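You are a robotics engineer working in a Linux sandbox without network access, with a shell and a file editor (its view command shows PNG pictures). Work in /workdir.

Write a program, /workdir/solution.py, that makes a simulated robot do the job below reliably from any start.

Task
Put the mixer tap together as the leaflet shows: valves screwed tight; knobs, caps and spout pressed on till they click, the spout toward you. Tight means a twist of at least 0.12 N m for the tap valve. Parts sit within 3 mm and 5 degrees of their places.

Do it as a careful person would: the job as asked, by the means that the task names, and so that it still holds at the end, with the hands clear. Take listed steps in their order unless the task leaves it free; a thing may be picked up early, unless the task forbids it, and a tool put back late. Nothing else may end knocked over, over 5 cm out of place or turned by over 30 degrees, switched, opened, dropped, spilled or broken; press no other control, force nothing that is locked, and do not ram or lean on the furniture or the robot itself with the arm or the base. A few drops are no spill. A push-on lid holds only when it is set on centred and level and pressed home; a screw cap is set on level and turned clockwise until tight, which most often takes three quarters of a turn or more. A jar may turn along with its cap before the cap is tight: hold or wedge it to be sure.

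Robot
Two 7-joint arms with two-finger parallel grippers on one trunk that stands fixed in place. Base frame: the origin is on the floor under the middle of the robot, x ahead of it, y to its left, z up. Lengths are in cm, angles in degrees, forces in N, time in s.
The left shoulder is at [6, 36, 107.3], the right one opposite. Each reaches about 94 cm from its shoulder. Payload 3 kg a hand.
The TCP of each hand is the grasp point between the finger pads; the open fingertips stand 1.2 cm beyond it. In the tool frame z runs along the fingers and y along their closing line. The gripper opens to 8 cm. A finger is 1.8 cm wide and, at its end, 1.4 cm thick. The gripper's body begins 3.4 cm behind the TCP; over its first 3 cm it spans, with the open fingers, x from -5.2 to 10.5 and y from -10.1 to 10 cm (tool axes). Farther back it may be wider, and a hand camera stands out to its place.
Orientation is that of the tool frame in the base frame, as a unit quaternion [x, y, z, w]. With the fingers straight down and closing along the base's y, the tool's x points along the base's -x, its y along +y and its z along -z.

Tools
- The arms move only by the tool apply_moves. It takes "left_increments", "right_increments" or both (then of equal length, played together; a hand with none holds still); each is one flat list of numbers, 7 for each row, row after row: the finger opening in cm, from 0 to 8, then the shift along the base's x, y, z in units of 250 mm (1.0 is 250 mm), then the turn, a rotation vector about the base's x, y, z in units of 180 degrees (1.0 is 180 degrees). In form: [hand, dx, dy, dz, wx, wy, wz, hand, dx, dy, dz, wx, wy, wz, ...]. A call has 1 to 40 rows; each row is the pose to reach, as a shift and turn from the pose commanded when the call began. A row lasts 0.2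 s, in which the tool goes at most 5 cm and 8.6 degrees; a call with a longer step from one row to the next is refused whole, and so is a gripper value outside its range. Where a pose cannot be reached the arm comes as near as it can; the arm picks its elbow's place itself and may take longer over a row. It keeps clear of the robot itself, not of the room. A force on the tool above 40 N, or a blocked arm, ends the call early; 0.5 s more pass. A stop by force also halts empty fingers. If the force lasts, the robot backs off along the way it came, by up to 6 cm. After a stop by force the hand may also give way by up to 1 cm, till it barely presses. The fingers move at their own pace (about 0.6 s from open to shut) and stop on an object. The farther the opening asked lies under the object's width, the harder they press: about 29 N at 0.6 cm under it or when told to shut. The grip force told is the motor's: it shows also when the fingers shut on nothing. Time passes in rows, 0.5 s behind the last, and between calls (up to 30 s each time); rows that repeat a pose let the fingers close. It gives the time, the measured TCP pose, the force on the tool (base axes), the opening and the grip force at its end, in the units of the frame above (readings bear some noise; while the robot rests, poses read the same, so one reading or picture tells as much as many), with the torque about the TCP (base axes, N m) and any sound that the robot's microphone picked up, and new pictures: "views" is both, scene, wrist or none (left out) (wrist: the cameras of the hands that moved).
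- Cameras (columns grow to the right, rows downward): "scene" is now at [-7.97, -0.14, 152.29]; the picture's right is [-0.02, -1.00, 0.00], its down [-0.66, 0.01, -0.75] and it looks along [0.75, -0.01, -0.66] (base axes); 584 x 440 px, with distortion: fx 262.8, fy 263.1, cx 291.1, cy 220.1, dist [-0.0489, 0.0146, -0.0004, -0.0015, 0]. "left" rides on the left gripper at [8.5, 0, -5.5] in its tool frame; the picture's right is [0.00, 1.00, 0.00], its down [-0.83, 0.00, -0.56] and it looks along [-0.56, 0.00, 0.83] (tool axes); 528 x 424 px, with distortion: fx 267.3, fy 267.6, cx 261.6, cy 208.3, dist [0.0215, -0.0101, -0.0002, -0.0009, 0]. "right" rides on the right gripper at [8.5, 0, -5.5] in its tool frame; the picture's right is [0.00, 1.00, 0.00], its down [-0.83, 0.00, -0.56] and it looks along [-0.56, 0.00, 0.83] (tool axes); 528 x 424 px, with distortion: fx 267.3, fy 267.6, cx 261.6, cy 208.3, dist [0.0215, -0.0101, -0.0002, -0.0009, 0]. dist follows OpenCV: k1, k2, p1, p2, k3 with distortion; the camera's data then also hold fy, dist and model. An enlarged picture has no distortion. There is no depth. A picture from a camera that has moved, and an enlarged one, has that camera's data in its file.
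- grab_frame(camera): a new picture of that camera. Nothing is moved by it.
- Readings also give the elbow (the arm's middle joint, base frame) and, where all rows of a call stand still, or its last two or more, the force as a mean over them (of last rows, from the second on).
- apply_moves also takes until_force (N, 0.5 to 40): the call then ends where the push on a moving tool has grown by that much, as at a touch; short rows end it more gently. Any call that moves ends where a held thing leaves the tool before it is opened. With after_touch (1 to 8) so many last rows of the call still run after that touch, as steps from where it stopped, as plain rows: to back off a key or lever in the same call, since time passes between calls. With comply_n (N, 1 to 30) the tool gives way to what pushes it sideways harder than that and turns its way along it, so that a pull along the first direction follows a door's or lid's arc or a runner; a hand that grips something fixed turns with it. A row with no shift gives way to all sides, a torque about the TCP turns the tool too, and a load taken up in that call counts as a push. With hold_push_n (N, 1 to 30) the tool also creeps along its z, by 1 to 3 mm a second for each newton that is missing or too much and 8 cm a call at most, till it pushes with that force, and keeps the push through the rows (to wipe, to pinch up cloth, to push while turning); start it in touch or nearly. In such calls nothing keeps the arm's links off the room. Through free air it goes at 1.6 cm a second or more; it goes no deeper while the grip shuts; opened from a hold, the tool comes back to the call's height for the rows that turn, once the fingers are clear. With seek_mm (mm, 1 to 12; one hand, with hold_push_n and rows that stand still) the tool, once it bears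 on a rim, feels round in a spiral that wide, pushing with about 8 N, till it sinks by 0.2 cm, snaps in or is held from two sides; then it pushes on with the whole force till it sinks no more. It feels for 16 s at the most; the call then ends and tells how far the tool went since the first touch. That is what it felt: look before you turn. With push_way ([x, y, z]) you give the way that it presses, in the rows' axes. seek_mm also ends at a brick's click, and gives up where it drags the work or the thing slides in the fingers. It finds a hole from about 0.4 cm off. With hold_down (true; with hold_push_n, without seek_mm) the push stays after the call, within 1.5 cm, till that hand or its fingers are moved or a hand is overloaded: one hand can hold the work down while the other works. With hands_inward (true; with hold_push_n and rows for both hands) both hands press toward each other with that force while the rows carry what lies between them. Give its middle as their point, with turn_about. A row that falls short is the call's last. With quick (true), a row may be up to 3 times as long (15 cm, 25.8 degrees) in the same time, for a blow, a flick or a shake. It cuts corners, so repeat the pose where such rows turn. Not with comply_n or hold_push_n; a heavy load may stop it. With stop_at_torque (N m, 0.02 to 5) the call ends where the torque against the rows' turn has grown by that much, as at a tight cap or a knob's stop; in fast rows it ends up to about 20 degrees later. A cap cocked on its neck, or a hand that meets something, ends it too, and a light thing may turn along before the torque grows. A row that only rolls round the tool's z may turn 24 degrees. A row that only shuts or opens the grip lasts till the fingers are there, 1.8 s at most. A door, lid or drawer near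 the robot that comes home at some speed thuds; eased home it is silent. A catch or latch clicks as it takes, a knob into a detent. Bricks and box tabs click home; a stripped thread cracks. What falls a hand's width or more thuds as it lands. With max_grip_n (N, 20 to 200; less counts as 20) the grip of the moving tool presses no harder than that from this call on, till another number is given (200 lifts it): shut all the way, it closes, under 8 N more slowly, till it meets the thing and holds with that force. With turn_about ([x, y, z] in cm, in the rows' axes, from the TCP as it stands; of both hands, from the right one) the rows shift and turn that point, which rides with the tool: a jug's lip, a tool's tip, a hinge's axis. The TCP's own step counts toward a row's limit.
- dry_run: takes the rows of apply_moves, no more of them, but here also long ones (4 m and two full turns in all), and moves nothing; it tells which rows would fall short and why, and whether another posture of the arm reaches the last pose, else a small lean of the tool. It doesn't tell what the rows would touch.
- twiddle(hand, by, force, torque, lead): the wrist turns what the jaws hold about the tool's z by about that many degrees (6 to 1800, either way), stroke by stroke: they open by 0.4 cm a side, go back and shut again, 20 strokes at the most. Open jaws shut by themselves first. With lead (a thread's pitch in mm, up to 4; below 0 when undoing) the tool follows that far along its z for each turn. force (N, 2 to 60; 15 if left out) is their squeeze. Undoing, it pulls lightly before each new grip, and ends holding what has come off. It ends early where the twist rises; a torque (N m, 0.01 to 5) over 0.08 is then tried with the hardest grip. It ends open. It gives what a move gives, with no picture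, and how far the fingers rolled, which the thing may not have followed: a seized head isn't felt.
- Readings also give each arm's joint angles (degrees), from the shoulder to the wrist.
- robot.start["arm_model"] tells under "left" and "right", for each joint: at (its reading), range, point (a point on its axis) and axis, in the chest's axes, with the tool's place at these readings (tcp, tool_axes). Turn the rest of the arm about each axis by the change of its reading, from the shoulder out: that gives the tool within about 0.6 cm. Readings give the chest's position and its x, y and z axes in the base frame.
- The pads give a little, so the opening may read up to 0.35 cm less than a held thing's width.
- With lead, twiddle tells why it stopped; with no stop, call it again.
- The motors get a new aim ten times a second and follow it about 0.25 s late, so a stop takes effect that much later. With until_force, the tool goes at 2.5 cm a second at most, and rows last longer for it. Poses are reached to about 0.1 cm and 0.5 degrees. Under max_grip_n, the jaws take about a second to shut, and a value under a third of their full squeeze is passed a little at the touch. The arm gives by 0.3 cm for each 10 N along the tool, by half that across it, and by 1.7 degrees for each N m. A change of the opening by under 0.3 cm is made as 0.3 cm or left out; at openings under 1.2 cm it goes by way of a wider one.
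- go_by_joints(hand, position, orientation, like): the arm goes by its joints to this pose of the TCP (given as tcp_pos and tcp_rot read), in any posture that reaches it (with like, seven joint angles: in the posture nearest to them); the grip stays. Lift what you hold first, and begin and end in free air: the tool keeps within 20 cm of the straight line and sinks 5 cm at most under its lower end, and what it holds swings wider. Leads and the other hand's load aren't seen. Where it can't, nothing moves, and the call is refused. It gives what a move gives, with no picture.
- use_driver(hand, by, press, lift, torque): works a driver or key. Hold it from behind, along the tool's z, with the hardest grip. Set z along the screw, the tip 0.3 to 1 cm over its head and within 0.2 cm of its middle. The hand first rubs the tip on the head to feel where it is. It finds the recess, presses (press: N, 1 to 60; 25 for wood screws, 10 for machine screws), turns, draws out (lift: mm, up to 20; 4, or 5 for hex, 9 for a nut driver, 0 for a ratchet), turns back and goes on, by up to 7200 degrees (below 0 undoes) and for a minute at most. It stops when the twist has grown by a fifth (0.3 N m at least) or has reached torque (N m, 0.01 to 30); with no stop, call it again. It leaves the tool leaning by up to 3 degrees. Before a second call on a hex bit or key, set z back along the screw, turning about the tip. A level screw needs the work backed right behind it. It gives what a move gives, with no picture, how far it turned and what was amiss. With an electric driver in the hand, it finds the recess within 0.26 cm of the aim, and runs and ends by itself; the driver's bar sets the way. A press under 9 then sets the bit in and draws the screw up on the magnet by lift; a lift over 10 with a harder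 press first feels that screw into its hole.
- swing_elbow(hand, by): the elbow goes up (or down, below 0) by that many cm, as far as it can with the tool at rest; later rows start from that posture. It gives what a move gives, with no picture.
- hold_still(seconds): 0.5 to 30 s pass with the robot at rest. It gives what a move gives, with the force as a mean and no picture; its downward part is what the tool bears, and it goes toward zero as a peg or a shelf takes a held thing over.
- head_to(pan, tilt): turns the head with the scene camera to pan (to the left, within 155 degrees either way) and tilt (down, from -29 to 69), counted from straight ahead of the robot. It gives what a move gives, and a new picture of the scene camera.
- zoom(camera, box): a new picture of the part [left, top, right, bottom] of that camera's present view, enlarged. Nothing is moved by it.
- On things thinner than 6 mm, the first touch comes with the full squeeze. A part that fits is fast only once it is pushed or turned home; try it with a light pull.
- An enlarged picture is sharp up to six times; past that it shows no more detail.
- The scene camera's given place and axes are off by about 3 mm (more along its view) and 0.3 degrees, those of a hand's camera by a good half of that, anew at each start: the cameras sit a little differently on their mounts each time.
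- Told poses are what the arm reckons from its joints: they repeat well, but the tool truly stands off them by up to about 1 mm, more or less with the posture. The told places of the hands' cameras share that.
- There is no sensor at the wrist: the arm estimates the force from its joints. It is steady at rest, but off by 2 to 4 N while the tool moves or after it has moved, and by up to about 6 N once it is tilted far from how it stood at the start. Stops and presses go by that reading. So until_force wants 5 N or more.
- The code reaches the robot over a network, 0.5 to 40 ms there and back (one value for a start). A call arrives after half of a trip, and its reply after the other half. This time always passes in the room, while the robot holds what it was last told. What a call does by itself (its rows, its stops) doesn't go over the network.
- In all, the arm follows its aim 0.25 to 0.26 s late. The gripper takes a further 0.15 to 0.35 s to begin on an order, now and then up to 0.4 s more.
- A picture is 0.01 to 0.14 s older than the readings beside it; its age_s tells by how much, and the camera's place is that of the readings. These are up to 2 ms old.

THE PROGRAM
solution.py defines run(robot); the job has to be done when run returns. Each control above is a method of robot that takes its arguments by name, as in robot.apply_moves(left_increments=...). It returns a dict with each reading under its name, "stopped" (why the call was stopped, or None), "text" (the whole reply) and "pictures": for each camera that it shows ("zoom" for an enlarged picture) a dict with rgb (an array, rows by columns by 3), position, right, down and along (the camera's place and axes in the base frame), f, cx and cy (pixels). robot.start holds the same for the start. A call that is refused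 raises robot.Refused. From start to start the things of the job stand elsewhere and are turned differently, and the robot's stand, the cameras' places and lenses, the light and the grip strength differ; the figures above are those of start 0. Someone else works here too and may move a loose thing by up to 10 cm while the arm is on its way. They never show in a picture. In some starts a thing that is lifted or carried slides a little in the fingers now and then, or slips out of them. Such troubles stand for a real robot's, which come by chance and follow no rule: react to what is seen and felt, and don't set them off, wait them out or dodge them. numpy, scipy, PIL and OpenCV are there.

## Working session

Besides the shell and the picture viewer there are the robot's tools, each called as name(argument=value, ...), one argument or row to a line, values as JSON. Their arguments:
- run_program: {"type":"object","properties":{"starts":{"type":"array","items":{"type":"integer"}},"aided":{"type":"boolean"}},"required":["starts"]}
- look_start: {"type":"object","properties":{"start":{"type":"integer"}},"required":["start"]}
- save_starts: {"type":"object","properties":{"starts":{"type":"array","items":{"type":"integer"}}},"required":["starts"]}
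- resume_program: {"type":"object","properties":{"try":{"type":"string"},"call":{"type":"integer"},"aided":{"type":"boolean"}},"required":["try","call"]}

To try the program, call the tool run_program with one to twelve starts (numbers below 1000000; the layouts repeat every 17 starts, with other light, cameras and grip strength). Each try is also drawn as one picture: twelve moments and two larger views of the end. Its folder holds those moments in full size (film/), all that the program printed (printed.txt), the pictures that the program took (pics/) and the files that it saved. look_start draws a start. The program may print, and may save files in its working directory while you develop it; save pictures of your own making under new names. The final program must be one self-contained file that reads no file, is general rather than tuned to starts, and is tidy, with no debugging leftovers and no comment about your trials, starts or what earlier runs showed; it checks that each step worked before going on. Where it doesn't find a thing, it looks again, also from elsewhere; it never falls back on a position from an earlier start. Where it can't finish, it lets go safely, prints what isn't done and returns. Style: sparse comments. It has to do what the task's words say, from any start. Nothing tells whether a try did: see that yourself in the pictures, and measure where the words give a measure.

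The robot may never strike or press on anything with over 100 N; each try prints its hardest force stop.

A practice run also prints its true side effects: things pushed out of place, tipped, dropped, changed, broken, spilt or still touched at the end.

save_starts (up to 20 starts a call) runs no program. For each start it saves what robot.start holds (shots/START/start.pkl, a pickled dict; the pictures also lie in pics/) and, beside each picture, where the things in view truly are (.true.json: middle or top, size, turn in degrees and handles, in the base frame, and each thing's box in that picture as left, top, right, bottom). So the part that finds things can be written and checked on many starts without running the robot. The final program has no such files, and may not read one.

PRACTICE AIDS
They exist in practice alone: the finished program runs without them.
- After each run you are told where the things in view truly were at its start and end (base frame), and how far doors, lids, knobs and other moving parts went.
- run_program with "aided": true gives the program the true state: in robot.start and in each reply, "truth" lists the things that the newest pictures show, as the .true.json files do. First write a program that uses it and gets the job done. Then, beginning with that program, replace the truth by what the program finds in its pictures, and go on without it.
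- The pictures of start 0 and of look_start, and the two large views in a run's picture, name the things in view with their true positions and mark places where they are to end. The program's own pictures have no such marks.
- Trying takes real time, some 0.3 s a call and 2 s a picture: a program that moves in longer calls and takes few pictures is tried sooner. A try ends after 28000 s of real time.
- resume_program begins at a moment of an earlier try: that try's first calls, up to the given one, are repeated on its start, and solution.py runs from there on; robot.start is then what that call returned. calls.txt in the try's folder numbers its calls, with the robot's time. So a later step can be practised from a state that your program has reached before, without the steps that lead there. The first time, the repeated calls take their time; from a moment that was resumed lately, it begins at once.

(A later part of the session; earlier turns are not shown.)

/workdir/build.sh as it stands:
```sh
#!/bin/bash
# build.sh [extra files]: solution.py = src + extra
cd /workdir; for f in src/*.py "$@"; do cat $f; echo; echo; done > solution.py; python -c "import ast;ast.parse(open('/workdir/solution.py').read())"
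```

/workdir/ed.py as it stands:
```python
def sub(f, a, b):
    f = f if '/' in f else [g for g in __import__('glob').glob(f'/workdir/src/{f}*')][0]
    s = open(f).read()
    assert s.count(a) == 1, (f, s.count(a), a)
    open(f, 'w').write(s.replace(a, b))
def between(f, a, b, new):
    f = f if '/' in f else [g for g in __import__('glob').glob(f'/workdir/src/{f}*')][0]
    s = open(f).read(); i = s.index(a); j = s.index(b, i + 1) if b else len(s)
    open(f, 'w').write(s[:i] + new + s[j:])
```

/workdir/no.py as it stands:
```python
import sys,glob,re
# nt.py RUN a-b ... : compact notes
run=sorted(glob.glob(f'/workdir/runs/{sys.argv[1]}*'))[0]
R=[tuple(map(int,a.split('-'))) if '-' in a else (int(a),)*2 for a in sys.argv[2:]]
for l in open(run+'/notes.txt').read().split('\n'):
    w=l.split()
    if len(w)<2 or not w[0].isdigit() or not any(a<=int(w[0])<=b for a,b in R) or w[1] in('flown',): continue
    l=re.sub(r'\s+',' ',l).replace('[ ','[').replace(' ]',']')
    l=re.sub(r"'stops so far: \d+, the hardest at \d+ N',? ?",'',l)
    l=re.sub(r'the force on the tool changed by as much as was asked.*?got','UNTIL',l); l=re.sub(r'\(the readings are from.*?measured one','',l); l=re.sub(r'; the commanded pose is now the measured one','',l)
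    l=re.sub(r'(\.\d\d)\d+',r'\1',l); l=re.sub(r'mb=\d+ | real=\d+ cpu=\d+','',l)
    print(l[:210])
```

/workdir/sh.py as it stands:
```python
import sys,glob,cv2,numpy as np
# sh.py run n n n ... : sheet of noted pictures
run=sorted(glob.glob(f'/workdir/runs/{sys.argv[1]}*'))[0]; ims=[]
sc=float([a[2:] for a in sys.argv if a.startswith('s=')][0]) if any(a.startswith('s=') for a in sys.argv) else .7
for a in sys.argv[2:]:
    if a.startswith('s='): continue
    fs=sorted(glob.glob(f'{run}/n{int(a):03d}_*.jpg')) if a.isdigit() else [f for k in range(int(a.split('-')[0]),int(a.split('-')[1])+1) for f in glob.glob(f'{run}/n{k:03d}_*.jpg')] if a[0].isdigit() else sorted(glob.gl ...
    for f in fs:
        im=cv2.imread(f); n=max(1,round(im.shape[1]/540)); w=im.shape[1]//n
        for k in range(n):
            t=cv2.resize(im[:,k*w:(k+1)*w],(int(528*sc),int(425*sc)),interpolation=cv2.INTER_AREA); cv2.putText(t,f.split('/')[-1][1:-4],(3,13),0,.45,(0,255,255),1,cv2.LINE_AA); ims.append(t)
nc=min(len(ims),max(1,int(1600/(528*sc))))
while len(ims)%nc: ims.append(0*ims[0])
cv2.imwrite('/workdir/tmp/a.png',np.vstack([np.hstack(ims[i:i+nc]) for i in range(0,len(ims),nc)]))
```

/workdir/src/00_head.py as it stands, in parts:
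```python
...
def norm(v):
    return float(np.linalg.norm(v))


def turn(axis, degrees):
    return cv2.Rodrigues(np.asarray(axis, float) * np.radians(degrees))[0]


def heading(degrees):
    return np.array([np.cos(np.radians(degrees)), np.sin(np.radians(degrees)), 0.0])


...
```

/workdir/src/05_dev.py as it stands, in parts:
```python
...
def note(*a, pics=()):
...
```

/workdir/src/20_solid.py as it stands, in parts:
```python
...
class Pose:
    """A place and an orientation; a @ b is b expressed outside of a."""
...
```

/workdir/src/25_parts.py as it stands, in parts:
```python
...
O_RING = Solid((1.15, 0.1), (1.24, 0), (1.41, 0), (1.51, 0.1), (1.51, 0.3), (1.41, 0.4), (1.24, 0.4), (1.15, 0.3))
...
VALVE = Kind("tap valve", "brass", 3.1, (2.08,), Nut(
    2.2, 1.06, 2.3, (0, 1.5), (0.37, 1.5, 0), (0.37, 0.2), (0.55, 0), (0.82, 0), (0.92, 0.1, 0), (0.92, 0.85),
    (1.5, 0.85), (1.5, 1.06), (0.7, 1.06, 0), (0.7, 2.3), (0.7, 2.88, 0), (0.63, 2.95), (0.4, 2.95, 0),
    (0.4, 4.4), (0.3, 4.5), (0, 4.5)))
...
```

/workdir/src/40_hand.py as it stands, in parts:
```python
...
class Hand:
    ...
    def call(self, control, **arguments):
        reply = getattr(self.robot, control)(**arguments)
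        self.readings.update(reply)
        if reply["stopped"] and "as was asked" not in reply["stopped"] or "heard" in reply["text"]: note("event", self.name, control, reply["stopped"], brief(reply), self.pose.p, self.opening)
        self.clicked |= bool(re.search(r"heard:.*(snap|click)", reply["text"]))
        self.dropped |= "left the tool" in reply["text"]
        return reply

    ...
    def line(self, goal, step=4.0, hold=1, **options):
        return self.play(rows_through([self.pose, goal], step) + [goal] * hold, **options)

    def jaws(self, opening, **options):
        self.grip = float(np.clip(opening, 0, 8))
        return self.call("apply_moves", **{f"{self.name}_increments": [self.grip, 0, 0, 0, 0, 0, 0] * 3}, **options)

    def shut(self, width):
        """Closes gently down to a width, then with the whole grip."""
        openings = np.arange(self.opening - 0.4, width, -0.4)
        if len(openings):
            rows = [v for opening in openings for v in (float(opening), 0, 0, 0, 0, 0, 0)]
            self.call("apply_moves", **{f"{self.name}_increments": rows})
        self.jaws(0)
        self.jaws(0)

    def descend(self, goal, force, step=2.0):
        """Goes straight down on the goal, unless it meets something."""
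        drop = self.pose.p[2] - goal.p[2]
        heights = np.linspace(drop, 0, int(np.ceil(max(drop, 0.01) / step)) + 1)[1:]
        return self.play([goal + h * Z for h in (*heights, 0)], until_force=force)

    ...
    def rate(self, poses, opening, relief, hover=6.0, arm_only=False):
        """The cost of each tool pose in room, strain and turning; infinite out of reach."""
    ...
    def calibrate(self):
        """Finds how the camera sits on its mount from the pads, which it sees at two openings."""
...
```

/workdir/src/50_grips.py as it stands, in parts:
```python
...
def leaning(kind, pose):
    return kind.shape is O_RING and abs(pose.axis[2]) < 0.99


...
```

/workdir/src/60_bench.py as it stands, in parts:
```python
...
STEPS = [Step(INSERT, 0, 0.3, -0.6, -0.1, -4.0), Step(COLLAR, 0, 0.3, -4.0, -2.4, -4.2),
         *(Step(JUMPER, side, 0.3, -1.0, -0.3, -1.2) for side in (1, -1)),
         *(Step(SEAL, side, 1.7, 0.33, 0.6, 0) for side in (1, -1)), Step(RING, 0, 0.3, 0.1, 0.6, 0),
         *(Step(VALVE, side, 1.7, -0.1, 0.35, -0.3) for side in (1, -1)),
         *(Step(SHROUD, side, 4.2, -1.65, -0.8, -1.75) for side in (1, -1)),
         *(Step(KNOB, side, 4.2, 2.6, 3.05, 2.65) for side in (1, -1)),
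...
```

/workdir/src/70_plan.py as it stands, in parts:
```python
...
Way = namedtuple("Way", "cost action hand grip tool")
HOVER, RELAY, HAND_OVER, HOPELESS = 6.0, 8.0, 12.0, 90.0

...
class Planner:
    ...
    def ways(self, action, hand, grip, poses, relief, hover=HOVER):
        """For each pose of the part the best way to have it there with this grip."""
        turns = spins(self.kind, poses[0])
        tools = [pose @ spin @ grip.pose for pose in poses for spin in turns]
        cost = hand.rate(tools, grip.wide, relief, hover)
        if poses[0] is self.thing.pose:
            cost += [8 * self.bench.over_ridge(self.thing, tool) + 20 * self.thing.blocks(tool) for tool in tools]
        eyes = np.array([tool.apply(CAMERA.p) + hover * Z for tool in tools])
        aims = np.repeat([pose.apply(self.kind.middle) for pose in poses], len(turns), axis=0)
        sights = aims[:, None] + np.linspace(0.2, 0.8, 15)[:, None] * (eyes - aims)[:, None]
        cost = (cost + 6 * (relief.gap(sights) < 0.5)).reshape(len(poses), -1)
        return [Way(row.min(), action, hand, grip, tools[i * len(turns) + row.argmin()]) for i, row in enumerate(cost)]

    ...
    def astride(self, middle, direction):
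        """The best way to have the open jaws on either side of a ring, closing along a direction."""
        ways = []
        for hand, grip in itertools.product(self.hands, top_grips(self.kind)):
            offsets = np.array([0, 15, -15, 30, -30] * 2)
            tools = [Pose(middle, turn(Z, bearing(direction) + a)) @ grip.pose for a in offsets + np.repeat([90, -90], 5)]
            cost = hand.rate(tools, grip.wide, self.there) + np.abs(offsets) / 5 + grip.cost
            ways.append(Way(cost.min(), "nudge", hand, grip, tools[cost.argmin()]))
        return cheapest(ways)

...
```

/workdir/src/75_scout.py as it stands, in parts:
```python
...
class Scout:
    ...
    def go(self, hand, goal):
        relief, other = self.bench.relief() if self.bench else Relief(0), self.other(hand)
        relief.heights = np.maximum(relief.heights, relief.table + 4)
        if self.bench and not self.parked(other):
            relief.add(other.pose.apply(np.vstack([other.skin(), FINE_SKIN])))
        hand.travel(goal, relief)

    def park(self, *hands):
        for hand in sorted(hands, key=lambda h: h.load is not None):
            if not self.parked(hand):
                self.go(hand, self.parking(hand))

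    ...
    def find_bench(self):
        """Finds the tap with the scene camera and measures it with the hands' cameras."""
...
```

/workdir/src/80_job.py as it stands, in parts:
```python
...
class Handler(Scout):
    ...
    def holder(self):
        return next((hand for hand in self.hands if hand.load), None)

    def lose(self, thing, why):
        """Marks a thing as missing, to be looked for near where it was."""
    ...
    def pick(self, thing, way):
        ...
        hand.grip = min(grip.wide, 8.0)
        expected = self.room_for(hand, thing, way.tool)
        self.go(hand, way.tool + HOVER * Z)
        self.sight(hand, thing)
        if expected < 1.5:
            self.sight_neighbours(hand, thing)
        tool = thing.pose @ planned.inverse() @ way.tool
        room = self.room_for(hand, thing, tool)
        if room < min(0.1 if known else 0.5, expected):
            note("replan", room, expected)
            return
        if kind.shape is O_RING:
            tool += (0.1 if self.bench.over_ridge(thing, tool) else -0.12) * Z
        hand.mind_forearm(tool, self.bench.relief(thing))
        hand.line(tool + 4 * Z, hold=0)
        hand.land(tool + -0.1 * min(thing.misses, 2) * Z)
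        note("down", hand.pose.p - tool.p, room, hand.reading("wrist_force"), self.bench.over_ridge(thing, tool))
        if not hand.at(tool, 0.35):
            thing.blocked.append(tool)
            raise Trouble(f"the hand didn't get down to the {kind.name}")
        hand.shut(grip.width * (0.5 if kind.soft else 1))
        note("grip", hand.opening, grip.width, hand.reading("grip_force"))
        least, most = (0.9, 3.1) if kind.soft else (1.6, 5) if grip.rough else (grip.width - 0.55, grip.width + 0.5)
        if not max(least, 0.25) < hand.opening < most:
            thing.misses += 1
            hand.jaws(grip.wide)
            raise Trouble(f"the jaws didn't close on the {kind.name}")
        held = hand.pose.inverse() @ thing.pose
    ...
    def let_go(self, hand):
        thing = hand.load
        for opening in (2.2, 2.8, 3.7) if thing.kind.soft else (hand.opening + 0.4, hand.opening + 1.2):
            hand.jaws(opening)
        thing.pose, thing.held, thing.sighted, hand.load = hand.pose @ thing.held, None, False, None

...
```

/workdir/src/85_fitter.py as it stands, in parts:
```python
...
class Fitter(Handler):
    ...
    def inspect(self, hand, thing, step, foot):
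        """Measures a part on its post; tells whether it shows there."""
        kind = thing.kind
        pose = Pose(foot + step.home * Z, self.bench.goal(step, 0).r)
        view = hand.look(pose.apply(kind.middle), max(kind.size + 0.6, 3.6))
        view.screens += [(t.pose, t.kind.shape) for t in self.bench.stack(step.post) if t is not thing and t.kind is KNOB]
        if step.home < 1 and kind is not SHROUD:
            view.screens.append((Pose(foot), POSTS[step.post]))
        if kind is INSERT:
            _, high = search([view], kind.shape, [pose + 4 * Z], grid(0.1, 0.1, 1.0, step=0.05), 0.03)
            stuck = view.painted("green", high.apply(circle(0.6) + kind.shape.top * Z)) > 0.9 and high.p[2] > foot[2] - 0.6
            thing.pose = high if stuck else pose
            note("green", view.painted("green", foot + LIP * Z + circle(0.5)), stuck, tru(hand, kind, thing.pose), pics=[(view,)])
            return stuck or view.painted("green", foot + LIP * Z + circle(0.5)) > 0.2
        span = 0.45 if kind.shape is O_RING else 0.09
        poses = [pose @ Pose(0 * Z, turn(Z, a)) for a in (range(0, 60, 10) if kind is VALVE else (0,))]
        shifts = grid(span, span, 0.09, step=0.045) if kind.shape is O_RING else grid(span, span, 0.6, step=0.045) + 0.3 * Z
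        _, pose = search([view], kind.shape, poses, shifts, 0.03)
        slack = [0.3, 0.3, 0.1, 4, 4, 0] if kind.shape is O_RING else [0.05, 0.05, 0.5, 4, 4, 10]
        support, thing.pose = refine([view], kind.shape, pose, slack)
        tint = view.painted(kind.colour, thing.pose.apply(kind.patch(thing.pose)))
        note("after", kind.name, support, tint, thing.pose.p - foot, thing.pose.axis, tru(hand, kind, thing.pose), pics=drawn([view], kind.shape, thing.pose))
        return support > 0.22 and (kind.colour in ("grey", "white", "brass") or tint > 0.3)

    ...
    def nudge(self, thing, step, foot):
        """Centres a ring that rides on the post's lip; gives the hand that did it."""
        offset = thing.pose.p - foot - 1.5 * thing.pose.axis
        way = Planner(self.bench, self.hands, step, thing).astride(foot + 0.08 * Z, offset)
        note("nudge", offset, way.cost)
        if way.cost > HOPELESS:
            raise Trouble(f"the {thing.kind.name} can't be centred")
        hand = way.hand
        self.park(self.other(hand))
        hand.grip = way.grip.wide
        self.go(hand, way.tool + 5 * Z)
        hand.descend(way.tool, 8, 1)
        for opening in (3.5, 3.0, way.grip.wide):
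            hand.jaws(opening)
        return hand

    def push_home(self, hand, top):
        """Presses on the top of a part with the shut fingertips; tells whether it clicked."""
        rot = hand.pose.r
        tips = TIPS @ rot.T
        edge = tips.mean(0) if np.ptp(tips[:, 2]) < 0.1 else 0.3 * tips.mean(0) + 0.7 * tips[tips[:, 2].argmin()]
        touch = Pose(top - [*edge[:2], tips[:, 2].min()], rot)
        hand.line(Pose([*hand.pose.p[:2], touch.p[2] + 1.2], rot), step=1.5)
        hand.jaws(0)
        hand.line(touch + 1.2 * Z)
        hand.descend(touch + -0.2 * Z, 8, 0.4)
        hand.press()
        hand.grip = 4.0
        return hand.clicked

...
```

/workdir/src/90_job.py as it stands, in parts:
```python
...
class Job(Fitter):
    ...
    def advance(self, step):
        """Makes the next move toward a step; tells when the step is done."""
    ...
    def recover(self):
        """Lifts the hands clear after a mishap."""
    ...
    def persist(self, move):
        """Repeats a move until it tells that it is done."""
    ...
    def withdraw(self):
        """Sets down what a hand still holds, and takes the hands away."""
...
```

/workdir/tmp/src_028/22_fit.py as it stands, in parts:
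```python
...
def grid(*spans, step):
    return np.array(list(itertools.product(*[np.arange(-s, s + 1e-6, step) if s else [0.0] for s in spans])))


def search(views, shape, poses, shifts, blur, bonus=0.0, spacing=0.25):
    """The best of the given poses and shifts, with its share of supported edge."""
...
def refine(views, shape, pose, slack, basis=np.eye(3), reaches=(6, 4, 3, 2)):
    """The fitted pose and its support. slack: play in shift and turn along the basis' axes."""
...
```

run_program(
  starts=[26,1,3,4],
  aided=true,
)

```text
start 26: the program ran to its end; ended at 305 s after 133 calls; force stops 0; side effects: none; picture: runs/037_start26/film.png
truly, at the start (base frame, cm): valve seal middle [71.8, -36.2, 76.4], turned 177.0 degrees; valve seal middle [76.8, -36.4, 76.4], turned 177.0 degrees; spout ring middle [81.8, -36.7, 76.4], turned 177.0 degrees; spout collar middle [60.1, -20.3, 74.6], turned 59.0 degrees; flow insert middle [63.4, -13.4, 74.8], turned -61.0 degrees; washer jumper middle [59.2, 4.9, 75.4], turned 29.0 degrees; valve shroud middle [75.4, 15.8, 76.1], turned -143.0 degrees; washer jumper middle [61.0, -35.9, 75.4], turned 126.0 degrees; valve shroud middle [83.8, -21.3, 76.1], turned -160.0 degrees; tap valve middle [64.1, 24.0, 75.1], turned -35.0 degrees; tap knob middle [86.3, -4.2, 75.5], turned 67.0 degrees; red index cap middle [60.1, 16.2, 74.8], turned -169.0 degrees; tap valve middle [69.1, 1.0, 75.3], turned 32.0 degrees; tap knob middle [67.4, 16.9, 75.5], turned 72.0 degrees; blue index cap middle [64.6, -7.1, 74.8], turned 86.0 degrees; swan-neck spout middle [91.1, -37.1, 83.1], turned 87.0 degrees
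truly, at the end (base frame, cm): valve seal middle [71.9, -34.5, 76.1], turned 176.0 degrees; spout ring middle [81.8, -36.5, 76.4], turned 176.0 degrees; spout collar middle [60.1, -20.3, 74.6], turned 59.0 degrees; flow insert middle [63.4, -13.4, 74.8], turned -61.0 degrees; washer jumper middle [59.2, 4.9, 75.4], turned 29.0 degrees; valve shroud middle [75.4, 15.8, 76.1], turned -143.0 degrees; washer jumper middle [61.0, -35.9, 75.4], turned 126.0 degrees; valve shroud middle [83.8, -21.3, 76.1], turned -160.0 degrees; tap valve middle [64.1, 24.0, 75.1], turned -35.0 degrees; tap knob middle [86.3, -4.2, 75.5], turned 67.0 degrees; red index cap middle [60.1, 16.2, 74.8], turned -169.0 degrees; tap valve middle [69.1, 1.0, 75.3], turned 32.0 degrees; tap knob middle [67.4, 16.9, 75.5], turned 72.0 degrees; blue index cap middle [64.6, -7.1, 74.8], turned 86.0 degrees; swan-neck spout middle [91.1, -37.1, 83.1], turned 86.0 degrees; battery middle [61.0, 64.2, 76.5], turned 180.0 degrees
Trying again: the valve seal can't be got at.
Trying again: the valve seal can't be got at.
Trying again: the valve seal can't be got at.
Trying again: the valve seal can't be got at.
Trying again: the valve seal can't be got at.
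failed the valve seal can't be got at

start 1: the program ran to its end; ended at 1016 s after 479 calls; force stops 0; side effects: none; picture: runs/037_start1/film.png
truly, at the start (base frame, cm): valve seal middle [42.0, 0.1, 76.4], turned 130.0 degrees; valve seal middle [45.2, -3.8, 76.4], turned 130.0 degrees; spout ring middle [48.4, -7.6, 76.4], turned 130.0 degrees; spout collar middle [75.6, 37.1, 74.6], turned 81.0 degrees; flow insert middle [59.5, 28.4, 74.8], turned -46.0 degrees; washer jumper middle [48.4, 20.5, 75.4], turned 71.0 degrees; valve shroud middle [81.1, 21.7, 76.1], turned 27.0 degrees; washer jumper middle [45.9, 13.3, 75.4], turned 34.0 degrees; valve shroud middle [62.9, 4.8, 76.1], turned -102.0 degrees; tap valve middle [72.3, 13.2, 75.1], turned 175.0 degrees; tap knob middle [84.4, 30.6, 75.5], turned -158.0 degrees; red index cap middle [81.2, 43.6, 74.8], turned 61.0 degrees; tap valve middle [57.8, 34.7, 75.1], turned 139.0 degrees; tap knob middle [76.2, 51.5, 75.5], turned -109.0 degrees; blue index cap middle [36.2, 7.2, 74.8], turned 101.0 degrees; swan-neck spout middle [54.4, -14.7, 83.1], turned 40.0 degrees
truly, at the end (base frame, cm): valve seal middle [69.7, 27.3, 81.0], turned -175.0 degrees; valve seal middle [45.2, -3.7, 76.4], turned 130.0 degrees; spout ring middle [48.4, -7.6, 76.4], turned 130.0 degrees; spout collar middle [75.6, 37.1, 74.6], turned 81.0 degrees; flow insert middle [59.5, 28.4, 74.8], turned -46.0 degrees; washer jumper middle [48.4, 20.5, 75.4], turned 71.0 degrees; valve shroud middle [81.1, 21.7, 76.1], turned 27.0 degrees; washer jumper middle [45.9, 13.3, 75.4], turned 34.0 degrees; valve shroud middle [62.9, 4.8, 76.1], turned -102.0 degrees; tap valve middle [72.3, 13.2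, 75.1], turned 175.0 degrees; tap knob middle [84.4, 30.6, 75.5], turned -158.0 degrees; red index cap middle [81.2, 43.6, 74.8], turned 61.0 degrees; tap valve middle [57.8, 34.7, 75.1], turned 139.0 degrees; tap knob middle [76.2, 51.5, 75.5], turned -109.0 degrees; blue index cap middle [36.2, 7.2, 74.8], turned 101.0 degrees; swan-neck spout middle [54.4, -14.7, 83.1], turned 40.0 degrees
Trying again: the valve seal isn't on its post.
Trying again: the valve seal can't be found.
Trying again: the valve seal can't be found.
Trying again: the valve seal can't be found.
Trying again: the valve seal can't be found.
failed the valve seal can't be found

start 3: the program ran to its end; ended at 518 s after 197 calls; force stops 0; side effects: none; picture: runs/037_start3/film.png
truly, at the start (base frame, cm): valve seal middle [34.4, -7.0, 76.4], turned 98.0 degrees; valve seal middle [35.1, -11.9, 76.4], turned 98.0 degrees; spout ring middle [35.9, -16.9, 76.4], turned 98.0 degrees; spout collar middle [54.4, 4.4, 74.6], turned -101.0 degrees; flow insert middle [44.0, -3.6, 74.8], turned -95.0 degrees; washer jumper middle [46.7, 9.0, 75.4], turned -101.0 degrees; valve shroud middle [70.6, -17.7, 76.1], turned 30.0 degrees; washer jumper middle [55.0, -14.8, 75.4], turned -48.0 degrees; valve shroud middle [55.9, -21.7, 76.1], turned -100.0 degrees; tap valve middle [63.5, -20.3, 75.1], turned -103.0 degrees; tap knob middle [90.7, -16.9, 75.5], turned -125.0 degrees; red index cap middle [84.1, -1.3, 74.8], turned -137.0 degrees; tap valve middle [46.3, -19.0, 75.1], turned -23.0 degrees; tap knob middle [80.5, 9.9, 75.5], turned 57.0 degrees; blue index cap middle [48.1, -12.9, 74.8], turned -59.0 degrees; swan-neck spout middle [37.2, -26.1, 83.1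], turned 8.0 degrees
truly, at the end (base frame, cm): valve seal middle [57.4, -6.0, 81.6], turned 116.0 degrees; spout ring middle [37.3, -16.8, 76.1], turned 98.0 degrees; spout collar middle [54.4, 4.4, 74.6], turned -101.0 degrees; flow insert middle [44.0, -3.6, 74.8], turned -95.0 degrees; washer jumper middle [46.7, 9.0, 75.4], turned -101.0 degrees; valve shroud middle [70.6, -17.7, 76.1], turned 30.0 degrees; washer jumper middle [55.0, -14.8, 75.4], turned -48.0 degrees; valve shroud middle [55.9, -21.7, 76.1], turned -100.0 degrees; tap valve middle [63.5, -20.3, 75.1], turned -103.0 degrees; tap knob middle [90.7, -16.9, 75.5], turned -125.0 degrees; red index cap middle [84.1, -1.3, 74.8], turned -137.0 degrees; tap valve middle [46.3, -19.0, 75.1], turned -23.0 degrees; tap knob middle [80.5, 9.9, 75.5], turned 57.0 degrees; blue index cap middle [48.1, -12.9, 74.8], turned -59.0 degrees; swan-neck spout middle [37.3, -26.1, 83.1], turned 8.0 degrees; leaflet middle [14.0, -66.1, 87.3], turned 0.0 degrees
Trying again: the spout ring can't be got at.
Trying again: the spout ring can't be got at.
Trying again: the spout ring can't be got at.
Trying again: the spout ring can't be got at.
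Trying again: the spout ring can't be got at.
failed the spout ring can't be got at

start 4: the program ran to its end; ended at 1144 s after 524 calls; force stops 0; side effects: none; picture: runs/037_start4/film.png
truly, at the start (base frame, cm): valve seal middle [75.8, -24.3, 76.4], turned 171.0 degrees; valve seal middle [80.7, -25.1, 76.4], turned 171.0 degrees; spout ring middle [85.7, -25.9, 76.4], turned 171.0 degrees; spout collar middle [73.5, 21.7, 74.6], turned -116.0 degrees; flow insert middle [79.8, 24.4, 74.8], turned -170.0 degrees; washer jumper middle [84.6, -8.0, 75.4], turned -14.0 degrees; valve shroud middle [80.5, 18.6, 76.1], turned -92.0 degrees; washer jumper middle [72.8, -14.3, 75.4], turned 174.0 degrees; valve shroud middle [88.5, 10.2, 76.1], turned -9.0 degrees; tap valve middle [84.5, 30.5, 75.1], turned -117.0 degrees; tap knob middle [62.8, 13.4, 75.5], turned 17.0 degrees; red index cap middle [65.2, 24.0, 74.8], turned -82.0 degrees; tap valve middle [67.7, 2.6, 75.1], turned 134.0 degrees; tap knob middle [69.8, 30.6, 75.5], turned 42.0 degrees; blue index cap middle [78.3, -11.2, 74.8], turned -15.0 degrees; swan-neck spout middle [94.8, -27.4, 83.1], turned 81.0 degrees
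truly, at the end (base frame, cm): spout collar middle [73.5, 21.7, 74.6], turned -116.0 degrees; flow insert middle [79.8, 24.4, 74.8], turned -170.0 degrees; washer jumper middle [84.6, -8.0, 75.4], turned -14.0 degrees; valve shroud middle [80.5, 18.6, 76.1], turned -92.0 degrees; valve shroud middle [88.5, 10.2, 76.1], turned -9.0 degrees; tap valve middle [84.5, 30.5, 75.1], turned -117.0 degrees; tap knob middle [62.8, 13.4, 75.5], turned 17.0 degrees; red index cap middle [65.2, 24.0, 74.8], turned -82.0 degrees; tap valve middle [67.7, 2.6, 75.1], turned 134.0 degrees; tap knob middle [69.8, 30.6, 75.5], turned 42.0 degrees; blue index cap middle [78.3, -11.2, 74.8], turned -15.0 degrees; swan-neck spout middle [94.8, -27.4, 83.1], turned 81.0 degrees; igniter button cap middle [61.0, 65.6, 75.6], turned 180.0 degrees; hob knob middle [61.2, 55.2, 75.2], turned -110.0 degrees; battery middle [61.0, 74.2, 76.5], turned 180.0 degrees
Trying again: the valve seal isn't on its post.
Trying again: the valve seal can't be found.
Trying again: the valve seal can't be found.
Trying again: the valve seal can't be found.
Trying again: the valve seal can't be found.
failed the valve seal can't be found
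```

```bash
cd /workdir && for s in 26 1 3 4; do echo "== $s"; n=$(grep -m1 " mode " runs/037_start$s/notes.txt | cut -d' ' -f1); python no.py 037_start$s $n-$((n+45)) | grep -v " fly \| hunt \| maybe \| found \| mark " | cut -c1-175 | head -$([ $s = 3 ] && echo 34 || echo 17); done
```

```text
== 26
46 mode drop valve seal
49 fallen valve seal 0.48 [76.79 -36.07 76.44] 0.0 TRUE d[0.01 -0.03 -0.04] tilt 0
51 plan valve seal 2.41 ('right', 0.0, False) q=[0, -12] t=181
52 sight valve seal 0.48 [76.78 -36.14 76.22] [-0.00 -0.06 -0.02] [0. 0. 1.] TRUE d[0.01 0.04 -0.02] tilt 0
53 down [0.03 -0. -0.01] 0.75 [0.6 0. 2.] False
54 grip 1.28 3.02 31.7
55 onward fit 0.61
56 held valve seal 1.28 [0.03 0. 1.09] 0.52 [-0.55 -0. 1.09] [-0.01 0.00 -1.] 0.52 [-0.86 -0.00 1.29] [0.02 0.00 -1.] TRUE d[-0.02 -0.01 0.05] tilt 0 x [-0.71 -0.70 0.00]
58 in [] [0.03 0.00 0.40] 0.47 [-0.4 -1.4 1.2] TRUE d[-0.03 -0.08 -0.04] tilt 0
59 after valve seal 0.51 0.90 [0.02 0.00 0.00] [-0.00 -0.00 1.] TRUE d[-0.02 0.02 -0.04] tilt 0
60 seated True True True
61 plan valve seal 3.3 ('right', 0.0, False) q=[0, 10] t=231
62 sight valve seal 0.50 [71.81 -35.87 76.20] [-0.04 0.38 -0.01] [-0. -0. 1.] TRUE d[0.08 -0.02 -0.] tilt 0
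63 down [-0.04 0.03 -0.00] 0.75 [-0.9 -0.6 2.8] False
64 grip 1.26 3.02 31.6
65 mode lean valve seal
68 fallen valve seal 0.46 [71.90 -34.42 76.18] 21.76 TRUE d[-0. -0.08 -0.08] tilt 22
== 1
45 mode drop valve seal
48 fallen valve seal 0.44 [42.13 0.23 76.55] 0.0 TRUE d[-0.03 -0.04 -0.16] tilt 0
50 plan valve seal 1.99 ('left', 0.0, False) q=[1, 0] t=179
51 sight valve seal 0.49 [42.09 0.23 76.32] [-0.04 -0.00 -0.03] [-0. 0. 1.] TRUE d[0.01 -0.04 -0.12] tilt 0
52 neighbour blue index cap 0.61 [-0.11 0.11 -0.00] TRUE d[0.01 0.07 0.01] tilt 0
53 down [-0.08 -0.02 0.00] 1.0 [0.1 -0.1 0.2] False
54 grip 1.27 3.02 29.0
55 onward fit 0.22
56 held valve seal 1.27 [0.03 0. 1.13] 0.47 [-0.00 -0.00 1.13] [-0.00 -0.00 -1.] 0.50 [-0.16 0.00 1.25] [0.00 -0.00 -1.] TRUE d[0.02 0.04 -0.1] tilt 0 x [1. -0.00 0.00]
58 in [] [-0.02 0.02 0.40] 0.42 [0.9 -1.9 -0.2] TRUE d[-0.06 -0. -0.07] tilt 0
59 after valve seal 0.31 0.54 [-0.04 0.38 0.05] [-0.00 -0.01 1.] TRUE d[0.07 0.34 -0.02] tilt 21
60 seated True False True
61 nudge [-0.03 0.40 -1.44] 0.23
62 after valve seal 0.28 0.18 [0.22 0.03 0.08] [-0.01 0.00 1.] TRUE d[-0.2 1.38 -0.75] tilt 69
63 after valve seal 0.25 0.23 [0.19 0.05 0.10] [-0.01 0.01 1.] TRUE d[-0.18 1.36 -0.77] tilt 69
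64 TROUBLE the valve seal isn't on its post
69 after valve seal 0.31 0.20 [0.00 0.08 0.00] [0.01 -0.01 1.] TRUE d[-0.03 1.38 -0.67] tilt 69
== 3
40 mode drop valve seal
47 fallen valve seal 0.48 [35.44 -11.96 76.59] 0.0 TRUE d[-0.04 0.07 -0.19] tilt 0
49 plan valve seal 2.11 ('left', 0.0, False) q=[5, 0] t=174
50 sight valve seal 0.52 [35.47 -11.96 76.36] [0.02 0.00 -0.02] [0. -0. 1.] TRUE d[-0.07 0.06 -0.17] tilt 0
51 down [0.03 0.01 -0.01] 1.0 [2.4 -1.4 1.1] False
52 grip 1.27 3.02 33.3
53 onward fit 0.25
54 held valve seal 1.27 [0.00 0. 1.11] 0.48 [-0.12 -0.00 1.11] [0.00 -0. -1.] 0.48 [-0.25 -0.00 1.19] [0.01 0. -1.] TRUE d[-0.14 0.15 -0.1] tilt 1 x [-0.70 0.70 0.00]
56 in [] [0.00 -0.01 0.46] 0.45 [2.5 -2.4 -0.3] TRUE d[0. 0.02 -0.1] tilt 1
57 after valve seal 0.52 0.92 [0.01 0.00 -0.03] [0.00 0.00 1.] TRUE d[-0.1 0.1 -0.1] tilt 0
58 seated True True True
59 plan valve seal 3.26 ('left', 0.0, False) q=[-14, 0] t=230
62 sight valve seal 0.54 [34.55 -7.04 76.33] [0.08 -0.03 0.01] [-0. 0. 1.] TRUE d[-0.05 0.04 -0.14] tilt 0
63 neighbour flow insert 0.69 [0.24 -0.14 -0.00] TRUE d[-0.07 0.04 -0.11] tilt 0
64 down [-0.03 -0.05 -0.04] 1.0 [0.8 -0.1 -0.5] False
65 grip 1.27 3.02 30.1
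66 mode lean valve seal
69 fallen valve seal 0.43 [35.79 -6.78 76.35] 23.81 TRUE d[0.01 -0.02 -0.25] tilt 24
71 plan valve seal 40.26 ('right', 0.0, False) q=[11, 0] t=285
74 sight valve seal 0.56 [35.75 -6.79 76.14] [0.04 0.00 -0.02] [0.4 0.05 0.91] TRUE d[-0.03 -0.02 -0.23] tilt 24
75 replan -0.05 -0.05
76 plan valve seal 41.85 ('right', 5.99, False) q=[-1, 37] t=326
79 sight valve seal 0.56 [35.75 -6.79 76.13] [0.00 -0.00 -0.01] [0.39 0.05 0.91] TRUE d[-0.03 -0.02 -0.22] tilt 24
80 replan -0.02 0.0
81 plan valve seal 41.82 ('right', 5.99, False) q=[-1, 3] t=341
82 sight valve seal 0.56 [35.74 -6.79 76.11] [-0.01 -0.00 -0.01] [0.39 0.06 0.91] TRUE d[-0.02 -0.01 -0.2] tilt 24
83 replan -0.03 -0.02
84 plan valve seal 41.81 ('right', 5.99, False) q=[-1, 4] t=352
85 sight valve seal 0.56 [35.74 -6.79 76.10] [0.00 0. -0.00] [0.39 0.06 0.91] TRUE d[-0.03 -0.01 -0.19] tilt 24
== 4
46 mode drop valve seal
49 fallen valve seal 0.44 [80.81 -24.68 76.64] 0.53 TRUE d[-0.01 -0.02 -0.25] tilt 0
51 plan valve seal 10.66 ('right', 0.0, False) q=[0, 33] t=203
54 sight valve seal 0.51 [80.80 -24.69 76.40] [-0.01 -0.01 -0.04] [0.00 -0.00 1.] TRUE d[-0. -0. -0.2] tilt 0
55 down [0.01 -0.00 -0.00] 1.0 [0.6 -0.2 1.8] False
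56 grip 1.28 3.02 29.8
57 onward set down 8.29
58 held valve seal 1.28 [0.02 0. 1.11] 0.49 [0.08 -0.00 1.12] [-0.01 0.00 -1.] 0.60 [-0.28 -0.00 1.39] [0.02 0.00 -1.] TRUE d[0.08 -0. -0.16] tilt 0 x [-1. 0.00 -0.00]
59 plan valve seal 0.29 ('left', 0.0, False) q=[0, 3] t=275
64 sight valve seal 0.58 [61.01 -17.54 74.11] [0.02 0.00 0.05] [-0. 0. 1.] TRUE d[-0.02 0.04 -0.12] tilt 0
65 down [0.00 -0.00 0.08] 3.0 [-1.2 2.2 5.] False
66 grip 1.28 3.02 29.4
67 onward fit 0.28
68 held valve seal 1.28 [0.00 0. 1.19] 0.45 [0.06 -0.00 1.20] [-0.00 0.00 -1.] 0.47 [-0.09 -0.00 1.31] [0.01 0.00 -1.] TRUE d[-0.06 0.02 -0.12] tilt 0 x [-0.70 0.70 0.00]
70 in [] [-0.03 -0.08 0.35] 0.36 [1.2 0.8 0.9] TRUE d[-0. 0.06 -0.14] tilt 0
71 after valve seal 0.46 0.84 [-0.15 -0.19 0.13] [-0.09 -0.08 0.99] TRUE d[-0.05 0.09 -0.02] tilt 8
72 seated True False True
```

```bash
cd /workdir && grep -c nudge runs/03[156]*/notes.txt | tr '\n' ' '; python no.py 037_start4 72-80 | cut -c1-170; python no.py 037_start3 85-125 | grep -v " fly \| hunt \| maybe \| found \| mark " | cut -c1-150 | tail -22; python sh.py 037_start1 56 57 59 62 s=.6; cp tmp/a.png tmp/b.png; python sh.py 037_start4 68 69 71 74 s=.6; python -c "
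import cv2,numpy as np; a=cv2.imread('tmp/b.png');b=cv2.imread('tmp/a.png'); cv2.imwrite('tmp/a.png',np.vstack([a,b]))"
```

```text
runs/031_start11/notes.txt:0 runs/031_start21/notes.txt:0 runs/031_start22/notes.txt:0 runs/031_start23/notes.txt:0 runs/031_start7/notes.txt:0 runs/031_start9/notes.txt:0 runs/035_start10/notes.txt:0 runs/035_start11/notes.txt:0 runs/035_start12/notes.txt:0 runs/035_start14/notes.txt:0 runs/035_start21/notes.txt:0 runs/035_start7/notes.txt:0 runs/036_start13/notes.txt:0 runs/036_start15/notes.txt:0 runs/036_start16/notes.txt:0 runs/036_start26/notes.txt:0 runs/036_start27/notes.txt:0 runs/036_start6/notes.txt:0 72 seated True False True
73 nudge [-0.01 -0.07 -1.35] 1.72
74 after valve seal 0.42 0.87 [0.02 0.01 0.02] [-0.00 -0.00 1.] TRUE d[-0.05 -0.04 -0.11] tilt 0
75 seated True True True
76 plan valve seal 3.33 ('right', 0.0, False) q=[-7, 0] t=343
77 fly left True 3.0 [23. 38. -7. 59. 5. 83. 9.] [-35. -30. -0. 142. 0. 67. 0.]
79 fly right True 3.0 [-34. -30. -0. 143. -0. 67. 1.] [9. 29. -0. 73. -0. 78. 20.]
96 plan valve seal 41.81 ('right', 5.99, False) q=[-1, 4] t=393
97 sight valve seal 0.57 [35.78 -6.79 76.09] [0.03 0.01 0.00] [0.39 0.06 0.91] TRUE d[-0.07 -0.02 -0.18] tilt 24
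98 down [0.05 0.01 -0.02] -0.04 [-1.7 1.6 0.] False
99 grip 1.27 3.02 33.2
100 onward fit 0.21
101 held valve seal 1.27 [-0.07 0. 1.21] 0.52 [-0.02 0.00 1.22] [0.09 0. -0.99] 0.60 [-0.35 -0.00 1.46] [0.14 -0. -0.99] TRUE d[-0.01 0.02 -0.2] tilt 
103 in [] [-0.00 0.00 0.42] 0.43 [0. 0.5 2.2] TRUE d[-0.08 -0.02 -0.16] tilt 0
104 after valve seal 0.53 0.86 [-0.02 0.01 -0.02] [-0.00 -0.00 1.] TRUE d[-0.05 -0.04 -0.11] tilt 0
105 seated True True True
106 plan spout ring 7.21 ('right', 5.99, False) q=[-1, -3] t=428
107 sight spout ring 0.54 [35.96 -16.82 76.32] [-0.07 0.19 0.01] [-0. -0. 1.] TRUE d[-0.07 -0.08 -0.13] tilt 0
108 replan 0.37 0.5
109 plan spout ring 7.74 ('right', 11.99, False) q=[-1, 1] t=434
110 sight spout ring 0.55 [35.99 -16.84 76.32] [0.03 -0.02 -0.00] [-0. -0. 1.] TRUE d[-0.1 -0.05 -0.12] tilt 0
111 down [0.07 -0.00 0.00] 0.5 [-1.1 1.7 -0.5] False
112 grip 2.87 3.02 32.9
113 mode lean spout ring
120 fallen spout ring 0.38 [37.36 -16.82 76.42] 22.37 TRUE d[-0.06 0.03 -0.33] tilt 22
122 plan spout ring inf None q=[-1, -14] t=481
123 TROUBLE the spout ring can't be got at
124 plan spout ring inf None q=[-1, -14] t=504
125 TROUBLE the spout ring can't be got at
```

View /workdir/tmp/a.png

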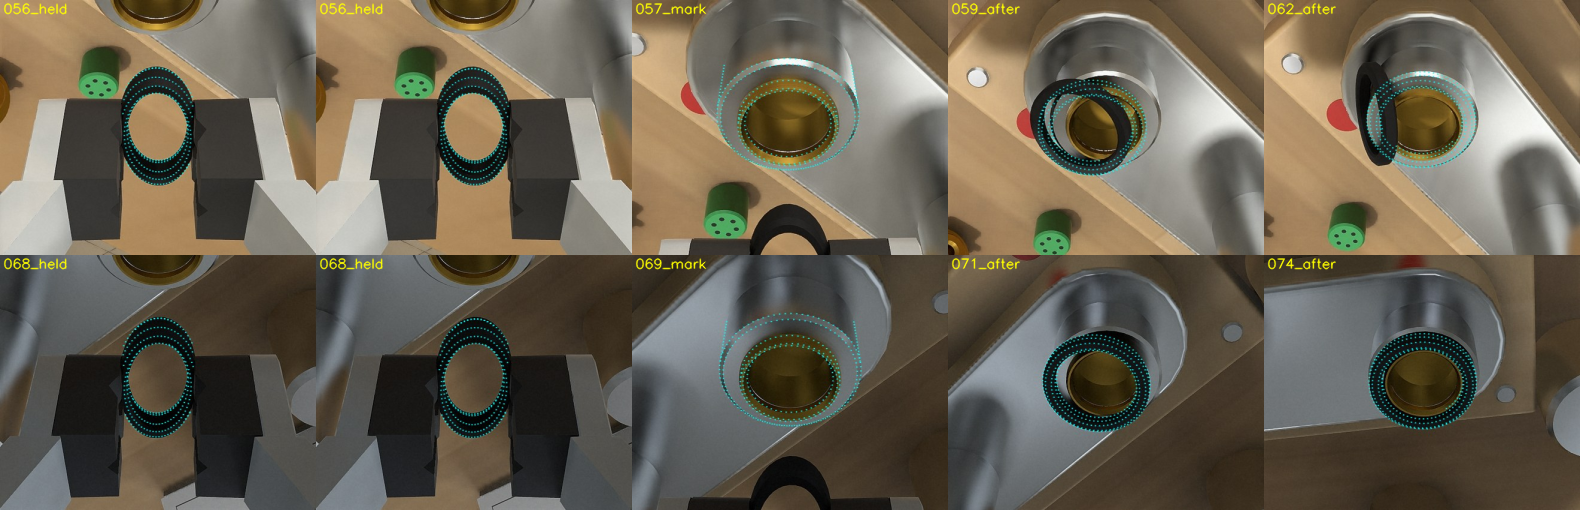

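```bash
cd /workdir
python - <<'E'
from ed import *
sub('80','for opening in (2.2, 2.8, 3.7) if thing.kind.soft','for opening in (1.7, 2.1, 2.5, 2.9, 3.3, 3.9) if thing.kind.soft')
sub('80','if room < min(0.1 if known else 0.5, expected):','if room < (min(0.1, expected - 0.05) if known else min(0.5, expected)):')
sub('70','''        cost = hand.rate(tools, grip.wide, relief, hover)
''','''        slack = 0.3 * Z * leaning(self.kind, poses[0])
        cost = hand.rate([tool + slack for tool in tools], grip.wide, relief, hover)
''')
sub('70','cost = hand.rate(tools, grip.wide, self.there) + np.abs(offsets)','cost = hand.rate(tools, ASTRIDE, self.there) + np.abs(offsets)')
sub('70','HOVER, RELAY, HAND_OVER, HOPELESS = 6.0, 8.0, 12.0, 90.0','HOVER, ASTRIDE = 6.0, 5.6\nRELAY, HAND_OVER, HOPELESS = 8.0, 12.0, 90.0')
between('85','''        hand.grip = way.grip.wide
        self.go(hand, way.tool + 5 * Z)''','    def push_home','''        hand.grip = ASTRIDE
        self.go(hand, way.tool + 5 * Z)
        for depth, narrowest in ((0.7, 3.5), (0, 3.0)) if norm(offset[:2]) > 0.5 else ((0, 3.0),):
            hand.line(way.tool + -depth * Z, step=1, until_force=8)
            hand.ease(narrowest)
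            hand.jaws(4.3)
        return hand

''')
sub('85','offset = thing.pose.p - foot - 1.5 * thing.pose.axis','offset = thing.pose.p - foot + 0.3 * thing.pose.axis')
between('40','    def shut(self, width):','    def descend','''    def ease(self, opening):
        """Narrows the jaws little by little."""
        self.grip = float(opening)
        steps = [*np.arange(opening, self.opening - 0.3, 0.4)[::-1], opening]
        self.call("apply_moves", **{f"{self.name}_increments": [float(v) for s in steps for v in (s, 0, 0, 0, 0, 0, 0)]})

    def shut(self, width):
        self.ease(width + 0.3)
        self.jaws(0)
        self.jaws(0)

''')
between('85','        span = 0.45 if kind.shape is O_RING','        support, thing.pose = refine([view], kind.shape, pose, slack)','''        if kind.shape is O_RING:
            poses = [pose] + [Pose(pose.p + off * heading(a) + 0.1 * Z, turn(heading(a + 90), 28 * off))
                              for off in (0.25, 0.5, 0.75) for a in range(0, 360, 20)]
            shifts, slack = grid(0.18, 0.18, 0.09, step=0.045), [0.3, 0.3, 0.1, 4, 4, 0]
        else:
            poses = [pose @ Pose(0 * Z, turn(Z, a)) for a in (range(0, 60, 10) if kind is VALVE else (0,))]
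            shifts, slack = grid(0.09, 0.09, 0.6, step=0.045) + 0.3 * Z, [0.05, 0.05, 0.5, 4, 4, 10]
        _, pose = search([view], kind.shape, poses, shifts, 0.03)
''')
E
grep -n "nudge" runs/037*/notes.txt; cat > x9.py <<'E'
def run(robot):
    job = Job(robot); rng = np.random.default_rng(int(abs(robot.start['left_tcp_pos'][1]) * 100))
    for hand in job.hands:
        hand.calibrate(); hand.grip = 8.0
    job.park(*job.hands); job.find_bench(); b = job.bench; job.clue = b.tap.p
    for step, mode in zip(STEPS[4:6], ['off', 'lean'] if rng.random() < .5 else ['none', 'off']):
        try:
            job.persist(lambda: job.holder() or job.advance(step))
            hand = job.holder(); thing = hand.load
            note("mode", mode, thing.kind.name)
            if mode == 'lean':
                inward = b.rack.r[:, 1] * np.sign(b.rack.r[:, 1] @ (b.tap.p - b.rack.p))
                hand.line(hand.pose + inward * rng.uniform(0.6, 1.1)); hand.line(hand.pose + -2.6 * Z)
                for o in (2.2, 2.8, 3.7): hand.jaws(max(o, hand.opening))
                try: job.lose(thing, 'was dropped')
                except Trouble: pass
                hand.jaws(4.5); job.recover()
            if mode == 'off':
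                old = job.secure
                def secure(hand, thing, step, foot):
                    hand.line(hand.pose + 7 * Z, step=2.5); job.inspect(hand, thing, step, foot)
                    hand.line(hand.pose + -7 * Z); hand.jaws(3.2)
                    hand.line(hand.pose + 0.1 * Z)
                    job.secure = old; old(hand, thing, step, foot)
                lg = job.let_go
                def let_go(hand):
                    if hand.pose.p[2] > 80:
                        hand.line(hand.pose + 0.3 * Z); hand.line(hand.pose + rng.uniform(0.3, 0.6) * heading(rng.uniform(0, 360)) + -0.25 * Z); job.let_go = lg
                    lg(hand)
                job.let_go = let_go
            job.persist(lambda: job.advance(step))
        except Trouble as t:
            print('failed', t); break
    job.withdraw()
E
./build.sh x9.py
```

```text
runs/037_start1/notes.txt:61:61 nudge [-0.039  0.401 -1.442] 0.231
runs/037_start4/notes.txt:73:73 nudge [-0.01  -0.075 -1.354] 1.727
```

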